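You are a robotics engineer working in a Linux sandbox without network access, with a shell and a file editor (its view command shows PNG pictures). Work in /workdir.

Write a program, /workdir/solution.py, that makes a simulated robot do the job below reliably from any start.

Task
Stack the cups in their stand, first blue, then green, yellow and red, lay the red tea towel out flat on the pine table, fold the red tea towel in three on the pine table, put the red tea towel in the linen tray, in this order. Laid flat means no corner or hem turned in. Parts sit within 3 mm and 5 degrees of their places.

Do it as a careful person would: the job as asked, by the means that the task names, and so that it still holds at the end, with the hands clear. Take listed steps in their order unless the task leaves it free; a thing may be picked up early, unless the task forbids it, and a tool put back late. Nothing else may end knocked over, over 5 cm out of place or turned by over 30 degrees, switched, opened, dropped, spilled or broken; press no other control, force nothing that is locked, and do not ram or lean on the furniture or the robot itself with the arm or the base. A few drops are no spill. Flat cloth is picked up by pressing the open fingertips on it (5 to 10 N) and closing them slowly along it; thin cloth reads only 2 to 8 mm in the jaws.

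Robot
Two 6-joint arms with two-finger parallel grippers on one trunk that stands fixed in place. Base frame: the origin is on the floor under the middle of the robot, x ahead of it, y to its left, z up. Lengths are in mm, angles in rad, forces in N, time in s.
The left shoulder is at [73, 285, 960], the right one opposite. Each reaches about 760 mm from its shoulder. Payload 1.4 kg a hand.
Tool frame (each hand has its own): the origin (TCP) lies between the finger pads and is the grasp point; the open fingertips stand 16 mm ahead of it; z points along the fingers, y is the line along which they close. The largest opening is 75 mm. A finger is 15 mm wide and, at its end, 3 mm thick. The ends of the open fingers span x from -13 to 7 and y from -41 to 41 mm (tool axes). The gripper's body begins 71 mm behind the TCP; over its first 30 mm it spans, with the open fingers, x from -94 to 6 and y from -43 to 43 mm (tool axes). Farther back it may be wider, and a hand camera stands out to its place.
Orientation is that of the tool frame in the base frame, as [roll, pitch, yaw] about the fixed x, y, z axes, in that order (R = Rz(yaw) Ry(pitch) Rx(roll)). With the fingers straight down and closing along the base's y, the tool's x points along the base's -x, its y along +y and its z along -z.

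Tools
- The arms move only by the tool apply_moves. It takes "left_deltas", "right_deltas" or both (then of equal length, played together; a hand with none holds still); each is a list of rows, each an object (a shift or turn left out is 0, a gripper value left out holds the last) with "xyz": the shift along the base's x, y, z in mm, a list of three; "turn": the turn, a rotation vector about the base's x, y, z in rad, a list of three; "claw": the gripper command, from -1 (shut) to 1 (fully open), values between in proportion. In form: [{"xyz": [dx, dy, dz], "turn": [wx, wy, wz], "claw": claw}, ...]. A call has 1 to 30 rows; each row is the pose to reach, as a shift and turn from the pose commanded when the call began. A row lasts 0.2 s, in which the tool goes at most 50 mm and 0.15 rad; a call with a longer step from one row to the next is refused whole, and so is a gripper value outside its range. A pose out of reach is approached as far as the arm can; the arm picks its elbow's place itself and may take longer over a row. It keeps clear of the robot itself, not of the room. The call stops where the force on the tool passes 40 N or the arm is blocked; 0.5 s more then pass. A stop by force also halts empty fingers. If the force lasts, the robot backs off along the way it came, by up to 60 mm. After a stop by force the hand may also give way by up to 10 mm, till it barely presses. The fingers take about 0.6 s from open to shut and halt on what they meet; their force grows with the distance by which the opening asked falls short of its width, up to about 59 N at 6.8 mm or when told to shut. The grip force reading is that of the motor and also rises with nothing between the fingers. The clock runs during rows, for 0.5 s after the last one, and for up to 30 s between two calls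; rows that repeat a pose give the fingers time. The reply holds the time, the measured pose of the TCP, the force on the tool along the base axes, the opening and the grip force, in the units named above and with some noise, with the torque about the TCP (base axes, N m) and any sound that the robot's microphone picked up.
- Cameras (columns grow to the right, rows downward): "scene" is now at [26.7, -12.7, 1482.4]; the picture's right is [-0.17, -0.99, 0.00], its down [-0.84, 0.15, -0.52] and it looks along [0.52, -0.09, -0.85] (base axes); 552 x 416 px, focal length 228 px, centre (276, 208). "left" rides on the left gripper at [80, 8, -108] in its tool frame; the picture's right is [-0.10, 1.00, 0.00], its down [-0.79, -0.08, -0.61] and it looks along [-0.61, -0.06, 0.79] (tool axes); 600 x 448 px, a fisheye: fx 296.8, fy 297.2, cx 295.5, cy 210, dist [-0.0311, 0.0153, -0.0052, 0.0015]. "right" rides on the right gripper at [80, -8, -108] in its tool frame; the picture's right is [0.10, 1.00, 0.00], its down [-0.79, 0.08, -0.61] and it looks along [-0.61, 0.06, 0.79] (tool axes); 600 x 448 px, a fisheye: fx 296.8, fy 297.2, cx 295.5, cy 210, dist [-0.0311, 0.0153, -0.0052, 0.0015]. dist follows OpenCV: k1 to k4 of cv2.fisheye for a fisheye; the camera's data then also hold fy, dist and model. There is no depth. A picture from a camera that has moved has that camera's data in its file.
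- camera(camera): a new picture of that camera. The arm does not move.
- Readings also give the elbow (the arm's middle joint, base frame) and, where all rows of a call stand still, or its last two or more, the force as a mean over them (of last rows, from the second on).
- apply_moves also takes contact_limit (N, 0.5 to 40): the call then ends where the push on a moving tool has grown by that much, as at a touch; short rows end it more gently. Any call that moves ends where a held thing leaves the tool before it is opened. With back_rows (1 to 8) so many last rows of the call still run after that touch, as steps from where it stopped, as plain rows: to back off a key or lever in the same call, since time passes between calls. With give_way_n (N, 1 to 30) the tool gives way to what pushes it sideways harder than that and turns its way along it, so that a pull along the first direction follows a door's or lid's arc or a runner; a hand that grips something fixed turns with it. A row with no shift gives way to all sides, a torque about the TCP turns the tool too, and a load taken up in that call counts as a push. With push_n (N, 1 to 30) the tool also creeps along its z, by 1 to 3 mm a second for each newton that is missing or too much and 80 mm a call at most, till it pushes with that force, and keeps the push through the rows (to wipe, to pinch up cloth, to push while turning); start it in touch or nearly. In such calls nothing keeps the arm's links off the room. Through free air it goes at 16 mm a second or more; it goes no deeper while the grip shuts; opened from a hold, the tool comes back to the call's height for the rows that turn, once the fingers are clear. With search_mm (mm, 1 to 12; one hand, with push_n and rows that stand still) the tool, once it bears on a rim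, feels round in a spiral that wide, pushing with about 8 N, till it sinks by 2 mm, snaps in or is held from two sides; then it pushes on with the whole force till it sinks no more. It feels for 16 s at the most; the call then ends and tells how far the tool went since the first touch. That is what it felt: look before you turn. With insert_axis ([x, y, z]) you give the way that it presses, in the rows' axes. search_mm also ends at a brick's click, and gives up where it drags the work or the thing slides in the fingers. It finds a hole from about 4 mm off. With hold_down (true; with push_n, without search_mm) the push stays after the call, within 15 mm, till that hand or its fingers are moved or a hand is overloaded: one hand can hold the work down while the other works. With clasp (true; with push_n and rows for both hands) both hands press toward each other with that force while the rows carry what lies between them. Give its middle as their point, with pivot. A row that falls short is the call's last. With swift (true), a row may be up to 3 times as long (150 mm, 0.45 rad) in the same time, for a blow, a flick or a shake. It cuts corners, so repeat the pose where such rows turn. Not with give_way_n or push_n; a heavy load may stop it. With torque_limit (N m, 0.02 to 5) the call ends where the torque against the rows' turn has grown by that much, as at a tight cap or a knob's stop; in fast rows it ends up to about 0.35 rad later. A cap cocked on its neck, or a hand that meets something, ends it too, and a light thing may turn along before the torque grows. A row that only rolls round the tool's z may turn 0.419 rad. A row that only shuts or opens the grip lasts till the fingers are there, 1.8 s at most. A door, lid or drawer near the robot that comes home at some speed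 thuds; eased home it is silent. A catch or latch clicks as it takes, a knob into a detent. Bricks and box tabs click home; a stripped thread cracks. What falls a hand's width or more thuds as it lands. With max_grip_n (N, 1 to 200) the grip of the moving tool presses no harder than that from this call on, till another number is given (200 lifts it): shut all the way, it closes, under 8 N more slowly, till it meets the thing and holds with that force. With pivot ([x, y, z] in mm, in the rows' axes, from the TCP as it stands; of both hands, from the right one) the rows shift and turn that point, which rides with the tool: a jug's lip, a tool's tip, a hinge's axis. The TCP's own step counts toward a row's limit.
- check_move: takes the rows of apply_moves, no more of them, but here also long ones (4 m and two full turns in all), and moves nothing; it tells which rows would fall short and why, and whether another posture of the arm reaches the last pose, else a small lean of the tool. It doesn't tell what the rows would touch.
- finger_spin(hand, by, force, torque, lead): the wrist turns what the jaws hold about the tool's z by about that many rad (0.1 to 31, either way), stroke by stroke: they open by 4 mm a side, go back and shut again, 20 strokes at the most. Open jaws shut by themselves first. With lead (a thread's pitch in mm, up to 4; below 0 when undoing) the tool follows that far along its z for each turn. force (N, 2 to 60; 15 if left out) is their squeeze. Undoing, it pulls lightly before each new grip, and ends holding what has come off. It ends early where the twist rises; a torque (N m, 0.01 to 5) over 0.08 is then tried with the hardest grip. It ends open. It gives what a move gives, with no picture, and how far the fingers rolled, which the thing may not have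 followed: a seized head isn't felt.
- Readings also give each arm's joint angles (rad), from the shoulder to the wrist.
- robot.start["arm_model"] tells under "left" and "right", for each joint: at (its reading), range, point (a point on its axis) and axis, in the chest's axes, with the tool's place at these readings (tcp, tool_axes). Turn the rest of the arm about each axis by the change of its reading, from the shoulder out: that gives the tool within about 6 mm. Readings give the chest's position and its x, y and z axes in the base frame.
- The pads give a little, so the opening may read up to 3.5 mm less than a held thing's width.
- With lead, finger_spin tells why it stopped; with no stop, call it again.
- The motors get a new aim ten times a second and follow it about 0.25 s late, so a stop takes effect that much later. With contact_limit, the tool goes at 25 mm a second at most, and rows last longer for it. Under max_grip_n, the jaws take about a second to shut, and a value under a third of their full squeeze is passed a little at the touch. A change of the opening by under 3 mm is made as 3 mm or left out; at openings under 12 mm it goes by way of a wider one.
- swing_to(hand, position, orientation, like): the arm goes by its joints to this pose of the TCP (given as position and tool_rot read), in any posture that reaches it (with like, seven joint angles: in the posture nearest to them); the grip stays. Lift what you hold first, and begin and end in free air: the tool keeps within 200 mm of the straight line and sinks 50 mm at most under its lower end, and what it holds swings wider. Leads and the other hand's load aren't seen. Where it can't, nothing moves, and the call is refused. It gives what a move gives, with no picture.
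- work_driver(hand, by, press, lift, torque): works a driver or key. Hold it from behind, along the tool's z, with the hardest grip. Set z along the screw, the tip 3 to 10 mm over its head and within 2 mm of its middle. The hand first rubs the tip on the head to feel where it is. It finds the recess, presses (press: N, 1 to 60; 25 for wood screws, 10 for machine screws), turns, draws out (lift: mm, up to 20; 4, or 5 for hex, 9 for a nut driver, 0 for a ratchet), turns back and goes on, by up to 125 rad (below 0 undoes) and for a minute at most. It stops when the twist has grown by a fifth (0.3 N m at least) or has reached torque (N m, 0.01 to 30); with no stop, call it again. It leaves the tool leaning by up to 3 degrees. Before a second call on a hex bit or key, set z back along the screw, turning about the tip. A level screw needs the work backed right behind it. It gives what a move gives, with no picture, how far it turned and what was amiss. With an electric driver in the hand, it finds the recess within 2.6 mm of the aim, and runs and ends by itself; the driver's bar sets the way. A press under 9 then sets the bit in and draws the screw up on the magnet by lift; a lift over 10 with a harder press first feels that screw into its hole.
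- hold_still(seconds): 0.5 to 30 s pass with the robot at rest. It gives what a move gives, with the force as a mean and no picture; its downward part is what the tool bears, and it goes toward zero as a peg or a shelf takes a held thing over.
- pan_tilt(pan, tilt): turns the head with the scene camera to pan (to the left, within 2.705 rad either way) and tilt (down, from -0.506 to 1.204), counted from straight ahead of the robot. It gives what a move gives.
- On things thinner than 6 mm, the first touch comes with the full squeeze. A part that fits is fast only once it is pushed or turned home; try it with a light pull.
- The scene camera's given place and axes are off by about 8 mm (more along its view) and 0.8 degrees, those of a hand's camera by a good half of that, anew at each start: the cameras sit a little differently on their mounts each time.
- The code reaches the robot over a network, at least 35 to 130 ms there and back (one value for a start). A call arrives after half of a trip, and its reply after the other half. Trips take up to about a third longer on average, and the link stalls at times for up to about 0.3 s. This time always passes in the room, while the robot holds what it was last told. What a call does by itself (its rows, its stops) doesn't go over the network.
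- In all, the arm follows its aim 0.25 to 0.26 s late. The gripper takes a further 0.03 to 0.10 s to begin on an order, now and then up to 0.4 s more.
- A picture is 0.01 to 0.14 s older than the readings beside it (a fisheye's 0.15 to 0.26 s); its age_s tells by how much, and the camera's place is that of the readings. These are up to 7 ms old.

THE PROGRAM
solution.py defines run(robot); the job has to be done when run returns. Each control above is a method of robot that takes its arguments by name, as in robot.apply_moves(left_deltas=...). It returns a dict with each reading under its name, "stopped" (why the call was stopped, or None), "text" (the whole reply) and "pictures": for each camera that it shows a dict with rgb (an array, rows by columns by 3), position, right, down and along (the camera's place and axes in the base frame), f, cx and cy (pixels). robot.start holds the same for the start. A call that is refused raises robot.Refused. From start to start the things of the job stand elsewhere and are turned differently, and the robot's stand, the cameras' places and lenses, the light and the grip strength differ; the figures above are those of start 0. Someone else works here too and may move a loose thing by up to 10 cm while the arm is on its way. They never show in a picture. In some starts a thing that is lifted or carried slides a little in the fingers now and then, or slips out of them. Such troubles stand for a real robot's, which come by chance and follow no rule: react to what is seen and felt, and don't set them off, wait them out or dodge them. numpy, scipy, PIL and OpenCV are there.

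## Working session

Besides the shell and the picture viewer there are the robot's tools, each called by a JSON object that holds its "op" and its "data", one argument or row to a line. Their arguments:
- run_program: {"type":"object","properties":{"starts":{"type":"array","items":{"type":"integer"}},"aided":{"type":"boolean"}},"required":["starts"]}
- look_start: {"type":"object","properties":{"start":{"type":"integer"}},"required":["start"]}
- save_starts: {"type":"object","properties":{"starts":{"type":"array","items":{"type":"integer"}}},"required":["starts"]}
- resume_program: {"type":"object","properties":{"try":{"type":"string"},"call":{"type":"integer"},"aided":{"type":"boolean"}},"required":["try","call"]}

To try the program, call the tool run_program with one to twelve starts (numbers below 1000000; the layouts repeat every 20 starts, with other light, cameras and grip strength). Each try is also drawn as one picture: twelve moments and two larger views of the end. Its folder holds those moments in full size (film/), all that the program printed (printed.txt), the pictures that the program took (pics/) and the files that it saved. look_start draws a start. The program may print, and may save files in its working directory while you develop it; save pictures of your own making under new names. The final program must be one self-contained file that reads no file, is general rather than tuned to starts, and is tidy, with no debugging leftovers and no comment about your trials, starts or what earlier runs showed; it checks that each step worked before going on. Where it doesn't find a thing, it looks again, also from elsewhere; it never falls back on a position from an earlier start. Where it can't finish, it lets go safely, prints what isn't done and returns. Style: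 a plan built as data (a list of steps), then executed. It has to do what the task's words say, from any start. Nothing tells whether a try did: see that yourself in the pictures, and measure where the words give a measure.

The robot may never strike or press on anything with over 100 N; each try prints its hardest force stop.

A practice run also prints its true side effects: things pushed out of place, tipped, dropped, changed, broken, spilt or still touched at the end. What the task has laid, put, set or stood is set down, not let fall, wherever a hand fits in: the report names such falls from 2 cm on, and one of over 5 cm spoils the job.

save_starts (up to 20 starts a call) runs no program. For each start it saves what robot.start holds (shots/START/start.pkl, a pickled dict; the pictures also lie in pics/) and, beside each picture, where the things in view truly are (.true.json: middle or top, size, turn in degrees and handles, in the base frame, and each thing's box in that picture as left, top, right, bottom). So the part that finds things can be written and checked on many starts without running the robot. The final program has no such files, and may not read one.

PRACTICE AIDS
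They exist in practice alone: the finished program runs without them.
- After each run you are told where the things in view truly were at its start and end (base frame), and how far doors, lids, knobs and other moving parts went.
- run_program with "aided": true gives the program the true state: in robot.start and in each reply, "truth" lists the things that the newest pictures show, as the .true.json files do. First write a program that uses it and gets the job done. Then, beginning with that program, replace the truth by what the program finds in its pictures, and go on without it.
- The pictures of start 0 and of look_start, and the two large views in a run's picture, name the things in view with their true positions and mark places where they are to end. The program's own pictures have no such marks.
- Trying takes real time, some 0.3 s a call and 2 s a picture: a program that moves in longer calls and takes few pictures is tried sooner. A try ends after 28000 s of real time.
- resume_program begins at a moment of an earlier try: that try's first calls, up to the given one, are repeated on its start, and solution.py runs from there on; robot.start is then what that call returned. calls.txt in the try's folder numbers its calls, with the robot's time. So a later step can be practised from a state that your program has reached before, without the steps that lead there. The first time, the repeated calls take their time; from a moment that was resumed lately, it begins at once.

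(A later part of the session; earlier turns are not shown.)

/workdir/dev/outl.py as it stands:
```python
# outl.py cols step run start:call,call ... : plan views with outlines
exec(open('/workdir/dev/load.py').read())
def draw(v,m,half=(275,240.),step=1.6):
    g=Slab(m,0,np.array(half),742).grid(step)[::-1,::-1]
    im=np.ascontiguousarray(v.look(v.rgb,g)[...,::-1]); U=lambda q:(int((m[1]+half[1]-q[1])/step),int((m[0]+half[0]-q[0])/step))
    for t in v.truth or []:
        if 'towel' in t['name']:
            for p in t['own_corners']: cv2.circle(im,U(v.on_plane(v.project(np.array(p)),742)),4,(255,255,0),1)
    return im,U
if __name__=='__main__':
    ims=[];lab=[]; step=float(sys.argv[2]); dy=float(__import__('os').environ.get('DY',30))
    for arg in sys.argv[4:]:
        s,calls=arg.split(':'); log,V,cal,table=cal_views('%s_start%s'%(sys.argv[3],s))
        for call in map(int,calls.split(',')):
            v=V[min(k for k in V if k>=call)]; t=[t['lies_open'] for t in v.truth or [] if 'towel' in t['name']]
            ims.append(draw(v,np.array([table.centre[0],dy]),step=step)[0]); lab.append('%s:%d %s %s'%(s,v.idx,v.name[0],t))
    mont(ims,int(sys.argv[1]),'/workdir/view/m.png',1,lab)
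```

View /workdir/view/m.png

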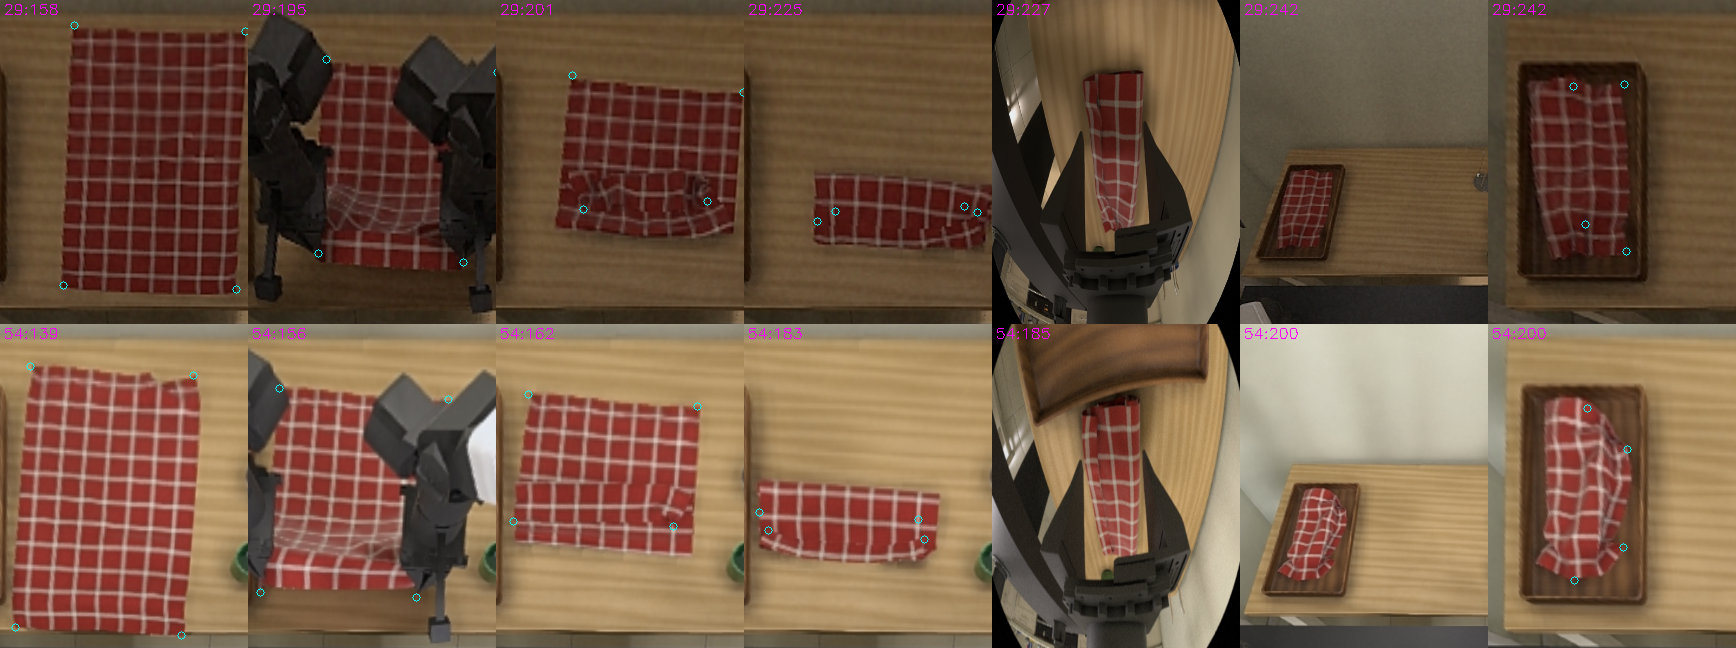

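```bash
cd /workdir; for s in 1 12 56 65 75; do grep -B1 -A1 "stopped.*force" runs/022_start$s/trace.txt | cut -c1-210 | sed "s/^/$s: /" | grep -v "^$s: --" | head -9; done; rm view/m.png; DY=110 python3 dev/outl.py 7 2.0 022 29:69,110 3:69,109,128,136,178 56:73,117,152 1:68,90,157,213 12:27,70,91,132,176,195,220
```

```text
1: 33 62s PINCH left 50.0 2.0 False roll -17 lean 16 4.4
1: 37 83s [stopped] stopped in row 6 (left hand): the force on the tool passed its limit at 40 N (the readings are from after the stop); the commanded pose is now the mea
1: 40 89s SURVEY 0.18 [274.4 133.9] 183.64 TRUE 0.20 top 794 [[471,-53,747],[527,3,749],[569,74,761],[602,72,741]] sides [ 79  83  39 181]
1: 75 173s pinched pos [584.7  23.  771.1] err [6.6 1.3 7.7] rot [ 0.3 -1.7  0.5] F [-8.3  5.2 15.6] open 2.0 pos [ 440.6 -106.7  762.7] err [-5.4 -3.7  0.7] rot [-0.5  1.6  0. ] F [-0.5 -1.3 11.2] open 7.3
1: 76 175s [stopped] stopped in row 5 (left hand): the force on the tool passed its limit at 40 N (the readings are from after the stop); the commanded pose is now the mea
1: 79 178s PINCH left 46.0 10.0 True roll 15 lean 14 2.0
1: 118 292s PINCH left 50.0 2.0 False roll -13 lean 1 7.3
1: 123 307s [stopped] stopped in row 1 (left hand): the force on the tool passed its limit at 40 N (the readings are from after the stop); the commanded pose is now the mea
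1: 127 315s SURVEY 0.38 [486.1 161.7] 159.49 TRUE 0.41 top 779 [[450,-47,741],[634,176,758],[447,87,741],[227,-11,752]] sides [290 208 241 226]
12: 82 189s stretch 336.72 332.48 8.6 1.9
12: 86 206s [stopped] stopped in row 1 (left hand): the force on the tool passed its limit at 40 N (the readings are from after the stop); the commanded pose is now the mea
12: 91 216s SURVEY 0.49 [225.4 447.9] 200.93 TRUE 0.52 top 782 [[256,-189,755],[237,197,779],[264,180,741],[443,-174,759]] sides [387  50 397 188]
56: 125 286s sharpen right [392.6 -81.4 742. ] [ 2.6 -2.5  0. ]
56: 128 291s [stopped] stopped in row 4 (right hand): the force on the tool passed its limit at 40 N (the readings are from after the stop); the commanded pose is now the me
56: 129 292s pressed pos [456.7 -35.7 782.5] err [-0.6  0.7 -0.6] rot [0.1 0.1 0.1] F [-1.9 -2.1  0.4] open 38.1
65: 144 333s sharpen right [ 644.2 -148.1  742. ] [ 4.1 -0.5  0. ]
65: 147 339s [stopped] stopped in row 5 (left hand): the force on the tool passed its limit at 40 N (the readings are from after the stop); the commanded pose is now the mea
65: 149 341s pressed pos [621.6 112.1 764.3] err [ 6.4 -2.4 10. ] rot [-0.7 -1.8  0. ] F [-2.   1.3  0.6] open 46.1 pos [ 630.6 -137.3  761.2] err [ 0.2  0.1 -0.4] rot [ 0.  0. -0.] F [-4.4 -1.3  1.6] open 46.1
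65: 161 386s SURVEY 0.95 [446.6 300.2] 23.87 TRUE 0.97 top 757 [[689,-134,742],[255,-140,756],[254,154,741],[683,131,746]] sides [434 294 430 265]
65: 164 394s [stopped] stopped in row 1 (left hand): the force on the tool passed its limit at 40 N (the readings are from after the stop); the commanded pose is now the mea
65: 167 398s pressed pos [444.5  -3.1 760.8] err [-0.5  1.5 -1.2] rot [ 0.2  0.2 -0.2] F [-1.   0.7  5.6] open 75.0
75: 120 297s [stopped] stopped in row 30 (left hand): the arm was blocked; the commanded pose is now the measured one
75: 123 304s [stopped] stopped in row 22 (left hand): the force on the tool passed its limit at 40 N (the readings are from after the stop); the commanded pose is now the me
75: 131 322s SURVEY 0.87 [414.6 297.2] 38.74 TRUE 0.88 top 773 [[220,-133,755],[609,-126,755],[569,130,743],[220,138,757]] sides [389 259 349 271]Traceback (most recent call last):
  File "/workdir/dev/outl.py", line 15, in <module>
    v=V[min(k for k in V if k>=call)]; t=[t['lies_open'] for t in v.truth or [] if 'towel' in t['name']]
        ~~~^^^^^^^^^^^^^^^^^^^^^^^^^
ValueError: min() iterable argument is empty
```

View /workdir/view/m.png

```text
The path /workdir/view/m.png does not exist. Please provide a valid path.
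```

```bash
cd /workdir; ls; wc -l src/*.py dev/*.py; cat dev/build.sh; cat src/a_geometry.py src/b_view.py
```

```text
__pycache__
dev
pics
runs
shots
solution.py
src
start0
view
   137 src/a_geometry.py
   166 src/b_view.py
   236 src/c_calibration.py
   340 src/d_things.py
    98 src/e_room.py
   173 src/f_motion.py
   101 src/g_worker.py
   290 src/h_cups.py
   178 src/i_pinching.py
    83 src/j_outline.py
   297 src/k_towel.py
    60 dev/ba.py
    42 dev/base0.py
    22 dev/calcheck.py
   104 dev/calib.py
    13 dev/cam0.py
    38 dev/e1.py
     8 dev/e10.py
    24 dev/e11.py
    10 dev/e12.py
    16 dev/e2.py
    11 dev/e3.py
    20 dev/e4.py
    16 dev/e5.py
    18 dev/e6.py
    13 dev/e7.py
    14 dev/e8.py
    18 dev/e9.py
    40 dev/fake.py
    25 dev/fake2.py
    18 dev/fitflat.py
    74 dev/harness.py
    20 dev/heapview.py
    32 dev/jointfit.py
     6 dev/jointfit_g.py
    40 dev/kin.py
    38 dev/load.py
    13 dev/mont.py
    17 dev/outl.py
    38 dev/overlay.py
    13 dev/pics.py
    14 dev/plan.py
    30 dev/plancheck.py
    24 dev/pnp.py
    22 dev/reach.py
    16 dev/spots.py
    17 dev/stiff.py
    16 dev/sumt.py
    26 dev/thingcheck.py
    99 dev/tw.py
  3184 total
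#!/bin/bash
# build.sh experiment.py... : sources + harness + experiment
cd /workdir; cat src/[a-y]*.py dev/harness.py "$@" > solution.py; python3 -m py_compile solution.py && wc -l solution.py
"""Stack four cups in their stand, then spread, fold and put away a tea towel.

Lengths are in mm and angles in rad. "World" poses are the robot's readings corrected by a
calibration that the program makes against the table at the start of the job.
"""
from dataclasses import dataclass, field
from functools import lru_cache
from itertools import combinations, product

import cv2
import numpy as np
from scipy import ndimage
from scipy.optimize import least_squares
from scipy.spatial.distance import cdist
from scipy.spatial.transform import Rotation

HANDS = ("left", "right")
UP = np.array([0.0, 0.0, 1.0])
deg = np.radians


class Failure(Exception):
    """A step could not be done."""


# ---------------------------------------------------------------- geometry

def rot(vector):
    return cv2.Rodrigues(np.asarray(vector, float))[0]


def rot_z(angle):
    return rot([0.0, 0.0, angle])


def turn_of(matrix):
    return Rotation.from_matrix(matrix).as_rotvec()


def wrap(angle):
    return (angle + np.pi) % (2 * np.pi) - np.pi


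def unit(vector):
    vector = np.asarray(vector, float)
    return vector / (np.linalg.norm(vector, axis=-1, keepdims=True) + 1e-12)


def length(vector):
    return np.linalg.norm(vector, axis=-1)


def heading(angle):
    return np.array([np.cos(angle), np.sin(angle), 0.0])


def bearing(vector):
    return float(np.arctan2(vector[1], vector[0]))


def at_height(point, z):
    return np.array([point[0], point[1], z], float)


def tool(yaw, lean=0.0):
    """Tool axes with the fingers down, swung by lean towards the heading yaw (camera behind)."""
    return rot_z(yaw) @ rot([0.0, -lean, 0.0]) @ np.diag([-1.0, 1.0, -1.0])


def between(a, b, share):
    """The pose that lies the given share of the way from pose a to pose b."""
    return a[0] + share * (b[0] - a[0]), rot(share * turn_of(b[1] @ a[1].T)) @ a[1]


# ---------------------------------------------------------------- arm kinematics

SHOULDER = {"left": np.array([60.0, 300.0, 960.0]), "right": np.array([60.0, -300.0, 960.0])}
SHOULDER_OUT, UPPER_ARM, FOREARM, FOREARM_BEND = 20.0, 264.0, 252.2, 0.2402
WRIST, HAND_ALONG, HAND_ACROSS = 73.9, 166.4, 44.0
JOINT_LOW = np.array([-2.58, -1.536, 0.42, -1.536, -1.536, -2.059])
JOINT_HIGH = np.array([2.58, 2.059, 3.054, 1.536, 1.536, 2.059])
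JOINT_FRICTION = np.array([0.0067, 0.012, 0.012, 0.010, 0.007, 0.006])
SHOULDER_PLAY = 0.0027


def chain(hand, q):
    """Points on the six joint axes, those axes, and the tool's position and axes."""
    out, side = heading(q[0]), heading(q[0] + np.pi / 2)

    def link(angle):
        return np.sin(angle) * out + np.cos(angle) * UP

    pitch = q[1] + q[2] + q[3]
    shoulder = SHOULDER[hand] + SHOULDER_OUT * out
    elbow = shoulder + UPPER_ARM * link(q[1])
    wrist = elbow + FOREARM * link(q[1] + q[2] - FOREARM_BEND)
    centre = wrist + WRIST * link(pitch)
    level = link(pitch + np.pi / 2)
    z = np.cos(q[4]) * link(pitch) + np.sin(q[4]) * side
    across = np.cos(q[4]) * side - np.sin(q[4]) * link(pitch)
    x = np.cos(q[5]) * level + np.sin(q[5]) * across
    y = np.cos(q[5]) * across - np.sin(q[5]) * level
    points = np.array([SHOULDER[hand], shoulder, elbow, wrist, centre, centre])
    axes = np.array([UP, side, side, side, -level, z])
    return points, axes, centre + HAND_ALONG * z + HAND_ACROSS * x, np.array([x, y, z]).T


def forward(hand, q):
    return chain(hand, q)[2:]


def jacobian(hand, q):
    points, axes, position, _ = chain(hand, q)
    return np.vstack([np.cross(axes, position - points).T, axes.T])


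def inverse(hand, position, axes):
    """Joint angles for a tool pose; past the arm's reach the elbow angle runs out of range."""
    centre = position - HAND_ALONG * axes[:, 2] - HAND_ACROSS * axes[:, 0] - SHOULDER[hand]
    yaw = bearing(centre)
    x, _, z = (rot_z(-yaw) @ axes).T
    pitch = np.arctan2(z[0], z[2]) % (2 * np.pi)
    out = np.hypot(centre[0], centre[1]) - SHOULDER_OUT - WRIST * np.sin(pitch)
    up = centre[2] - WRIST * np.cos(pitch)
    cosine = (out ** 2 + up ** 2 - UPPER_ARM ** 2 - FOREARM ** 2) / (2 * UPPER_ARM * FOREARM)
    bend = np.arccos(np.clip(cosine, -1, 1))
    lift = np.arctan2(out, up) - np.arctan2(FOREARM * np.sin(bend), UPPER_ARM + FOREARM * np.cos(bend))
    level = np.array([np.cos(pitch), 0.0, -np.sin(pitch)])
    swing = np.arcsin(np.clip(z[1], -1, 1))
    across = np.array([-z[1] * np.sin(pitch), np.cos(swing), -z[1] * np.cos(pitch)])
    elbow = bend + FOREARM_BEND
    return np.array([yaw, lift, elbow - max(cosine - 1, 0), pitch - lift - elbow, swing,
                     np.arctan2(x @ across, x @ level)])


def joint_margin(q):
    return float(min((q - JOINT_LOW).min(), (JOINT_HIGH - q).min()))


# ---------------------------------------------------------------- pictures

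WOOD_CHROMA = np.array([0.215, 0.375])
FINGER_TIP = np.array([5.0, 39.3, 16.0])


def sample(image, pixels, outside=0.0):
    """Bilinear samples of an image at pixel positions of any shape."""
    flat = np.nan_to_num(np.asarray(pixels, np.float32), nan=-9.0).reshape(-1, 2)
    padded = np.resize(flat, (-(-len(flat) // 1024), 1024, 2))
    values = cv2.remap(image, np.clip(padded, -9, 3000), None, cv2.INTER_LINEAR,
                       borderValue=(outside,) * 4)
    return values.reshape(-1, *image.shape[2:])[:len(flat)].reshape(pixels.shape[:-1] + image.shape[2:])


def blur(image, sigma):
    return cv2.GaussianBlur(image, (0, 0), sigma)


def ramp(values, low, high):
    return np.clip((values - low) / (high - low), 0, 1).astype(np.float32)


class View:
    """One picture, with the pose of its camera in the world."""

    def __init__(self, name, picture, arm=None):
        self.name, self.picture = name, picture
        if arm:
            self.q, self.opening, self.tool, self.read_tool = arm.q, arm.opening, arm.pose, arm.reading
        self.fisheye = picture.get("model") == "fisheye"
        self.focal = np.array([picture["f"], picture.get("fy", picture["f"])], float)
        self.centre = np.array([picture["cx"], picture["cy"]], float)
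        u, _, vt = np.linalg.svd(np.array([picture[k] for k in ("right", "down", "along")], float).T)
        self.given = np.array(picture["position"], float), u @ vt
        self.position, self.axes = self.given
        self.rgb = np.asarray(picture["rgb"])
        logs = np.log(blur(self.rgb.astype(np.float32), 0.6) + 8)
        self.light = logs.mean(2)
        self.raw_chroma = np.dstack([logs[..., 0] - logs[..., 1], logs[..., 1] - logs[..., 2]])
        self.chroma, self.scores = self.raw_chroma, {}
        self.clear = self.lens()

    def lens(self):
        """1 where the lens shows anything."""
        rim = 1.045 * self.focal[0] if self.fisheye else np.inf
        return (length(self.pixel_grid() - self.centre) < rim).astype(np.float32)

    def pixel_grid(self):
        return np.dstack(np.meshgrid(*map(np.arange, self.light.shape[::-1]))).astype(np.float32)

    def bent(self, angle):
        square, k = angle * angle, self.picture["dist"]
        return angle * (1 + square * (k[0] + square * (k[1] + square * (k[2] + square * k[3]))))

    def project(self, points):
        local = (np.asarray(points, float) - self.position) @ self.axes
        if not self.fisheye:
            return self.centre + self.focal * local[..., :2] / np.maximum(local[..., 2:], 1.0)
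        radius = length(local[..., :2])[..., None] + 1e-9
        return self.centre + self.focal * self.bent(np.arctan2(radius, local[..., 2:])) * local[..., :2] / radius

    def own_rays(self, pixels):
        """Unit rays through pixels, in the camera's axes."""
        flat = (np.asarray(pixels, float) - self.centre) / self.focal
        depth = np.ones(flat.shape[:-1] + (1,))
        if self.fisheye:
            radius = length(flat)[..., None] + 1e-9
            angle = radius.copy()
            for _ in range(4):
                angle += radius - self.bent(angle)
            flat, depth = flat / radius * np.sin(angle), np.cos(angle)
        return unit(np.concatenate([flat, depth], -1))

    def rays(self, pixels):
        return self.own_rays(pixels) @ self.axes.T

    def on_plane(self, pixels, z):
        rays = self.rays(pixels)
        return self.position + rays * (z - self.position[2]) / np.minimum(rays[..., 2:], -1e-3)

    def look(self, image, points, outside=0.0):
        return sample(image, self.project(points), outside)

    def sees(self, points):
        return self.look(self.clear, points) > 0.99

    def features(self):
        return np.dstack([0.7 * self.light, 1.5 * self.chroma])

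    def normals(self, points, outward):
        """Pixels of outline points and the outline's unit normals there, pointing outward.

        outward holds two world vectors for each point: the tangent, and a way out of the shape."""
        pixels = self.project(points)
        tangent = unit(self.project(points + outward[:, 0]) - pixels)
        normal = np.c_[-tangent[:, 1], tangent[:, 0]]
        away = ((self.project(points + outward[:, 1]) - pixels) * normal).sum(1)
        return pixels, normal * np.where(away < 0, -1, 1)[:, None]

    def cover(self, points, grow=0):
        """Mask of the convex hull of world points."""
        mask = np.zeros(self.light.shape, np.uint8)
        pixels = np.clip(self.project(points.reshape(-1, 3)), -2000, 2000)
        cv2.fillConvexPoly(mask, cv2.convexHull(np.round(pixels * 8).astype(np.int32)), 1, shift=3)
        return cv2.dilate(mask, np.ones((2 * grow + 1,) * 2, np.uint8)) > 0

    def mask_gripper(self, position, axes):
        """Marks the pixels that this camera's own hand covers."""
        self.clear = self.lens()
        for part in gripper_parts(self.opening)[:5]:
            self.clear[self.cover(position + lattice(part, 15.0) @ axes.T, 3)] = 0


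def box(xs, ys, zs):
    return np.array([[x, y, z] for x in xs for y in ys for z in zs], float)


def lattice(corners, step):
    """Points at most a step apart on all lines between the corners of a convex part."""
    lines = [np.linspace(a, b, int(length(a - b) / step) + 2) for a, b in combinations(corners, 2)]
    return np.vstack(lines)


def gripper_parts(opening):
    """Corners of the hand's convex parts in tool axes: fingers, palm, wrist, camera and its stalk."""
    tip = np.array([[7, 0, 16], [7, 3, 16], [-3, 0, 16], [-3, 3, 16], [8, 0, -8], [7, 9, -8], [-26, 0, -8], [-26, 6, -8]])
    root = np.array([[8, 0, -8], [7, 9, -8], [-26, 0, -8], [-26, 6, -8], [9, 0, -66], [9, 27, -58], [8, 20, -36],
                     [-92, 0, -54], [-92, 24, -54]])
    fingers = [(part + [0, opening / 2, 0]) * [1, side, 1] for part in (tip, root) for side in (1, -1)]
    return fingers + [box((6, -94), (-45, 45), (-66, -88)), box((-14, -128), (-45, 45), (-140, -215)),
                      box((-14, -93), (-32, 32), (-85, -140)),
                      np.array([[x, y, z] for x, z in ((91, -107), (102, -123), (84, -140), (68, -119)) for y in (-22, 22)]),
                      box((-14, 75), (-12, 12), (-121, -129))]


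def strongest_step(profiles, offsets, sharpness=0.3):
    """Where each sampled profile of edge strength peaks, and how strongly."""
    index = (profiles * np.exp(-sharpness * (offsets / offsets[-1]) ** 2)).argmax(1)
    inside = (index > 0) & (index < len(offsets) - 1)
    return offsets[index], profiles[np.arange(len(index)), index] * inside


def finger_tip_pixels(views):
    """Pixels of the open fingertips, from pictures with differing backgrounds; None if unclear."""
    view = views[0]
    light = np.max([np.log(blur(v.rgb.astype(np.float32), 0.7).max(2) + 8) for v in views], 0)
    position, axes = view.tool
    shifts = np.dstack(np.meshgrid(*[np.arange(-14, 14.1, 0.5)] * 2)).reshape(-1, 1, 2)
    found = []
    for side in (1, -1):
        outline = np.array([[-9, -1.2, 0], [0, -1.2, 0], [0, 1.2, 0], [-2, 7.5, -17]]) * [1, side, 1]
        tip = FINGER_TIP * [1, side, 1]
        corners = view.project(position + (tip + outline) @ axes.T)
        points, normals = [], []
        for a, b, count in zip(corners, corners[1:], (10, 8, 10)):
            points += [a + (b - a) * t for t in np.linspace(0.15, 0.85, count)]
            normals += [unit([b[1] - a[1], a[0] - b[0]]) * side] * count
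        points, normals = np.array(points) + shifts, 1.5 * np.array(normals)
        score = np.clip(sample(light, points + normals) - sample(light, points - normals), -0.2, 1.5).mean(1)
        if score.max() < 0.15:
            return None
        found.append(view.project(position + axes @ tip) + shifts[score.argmax(), 0])
    return np.array(found)
```

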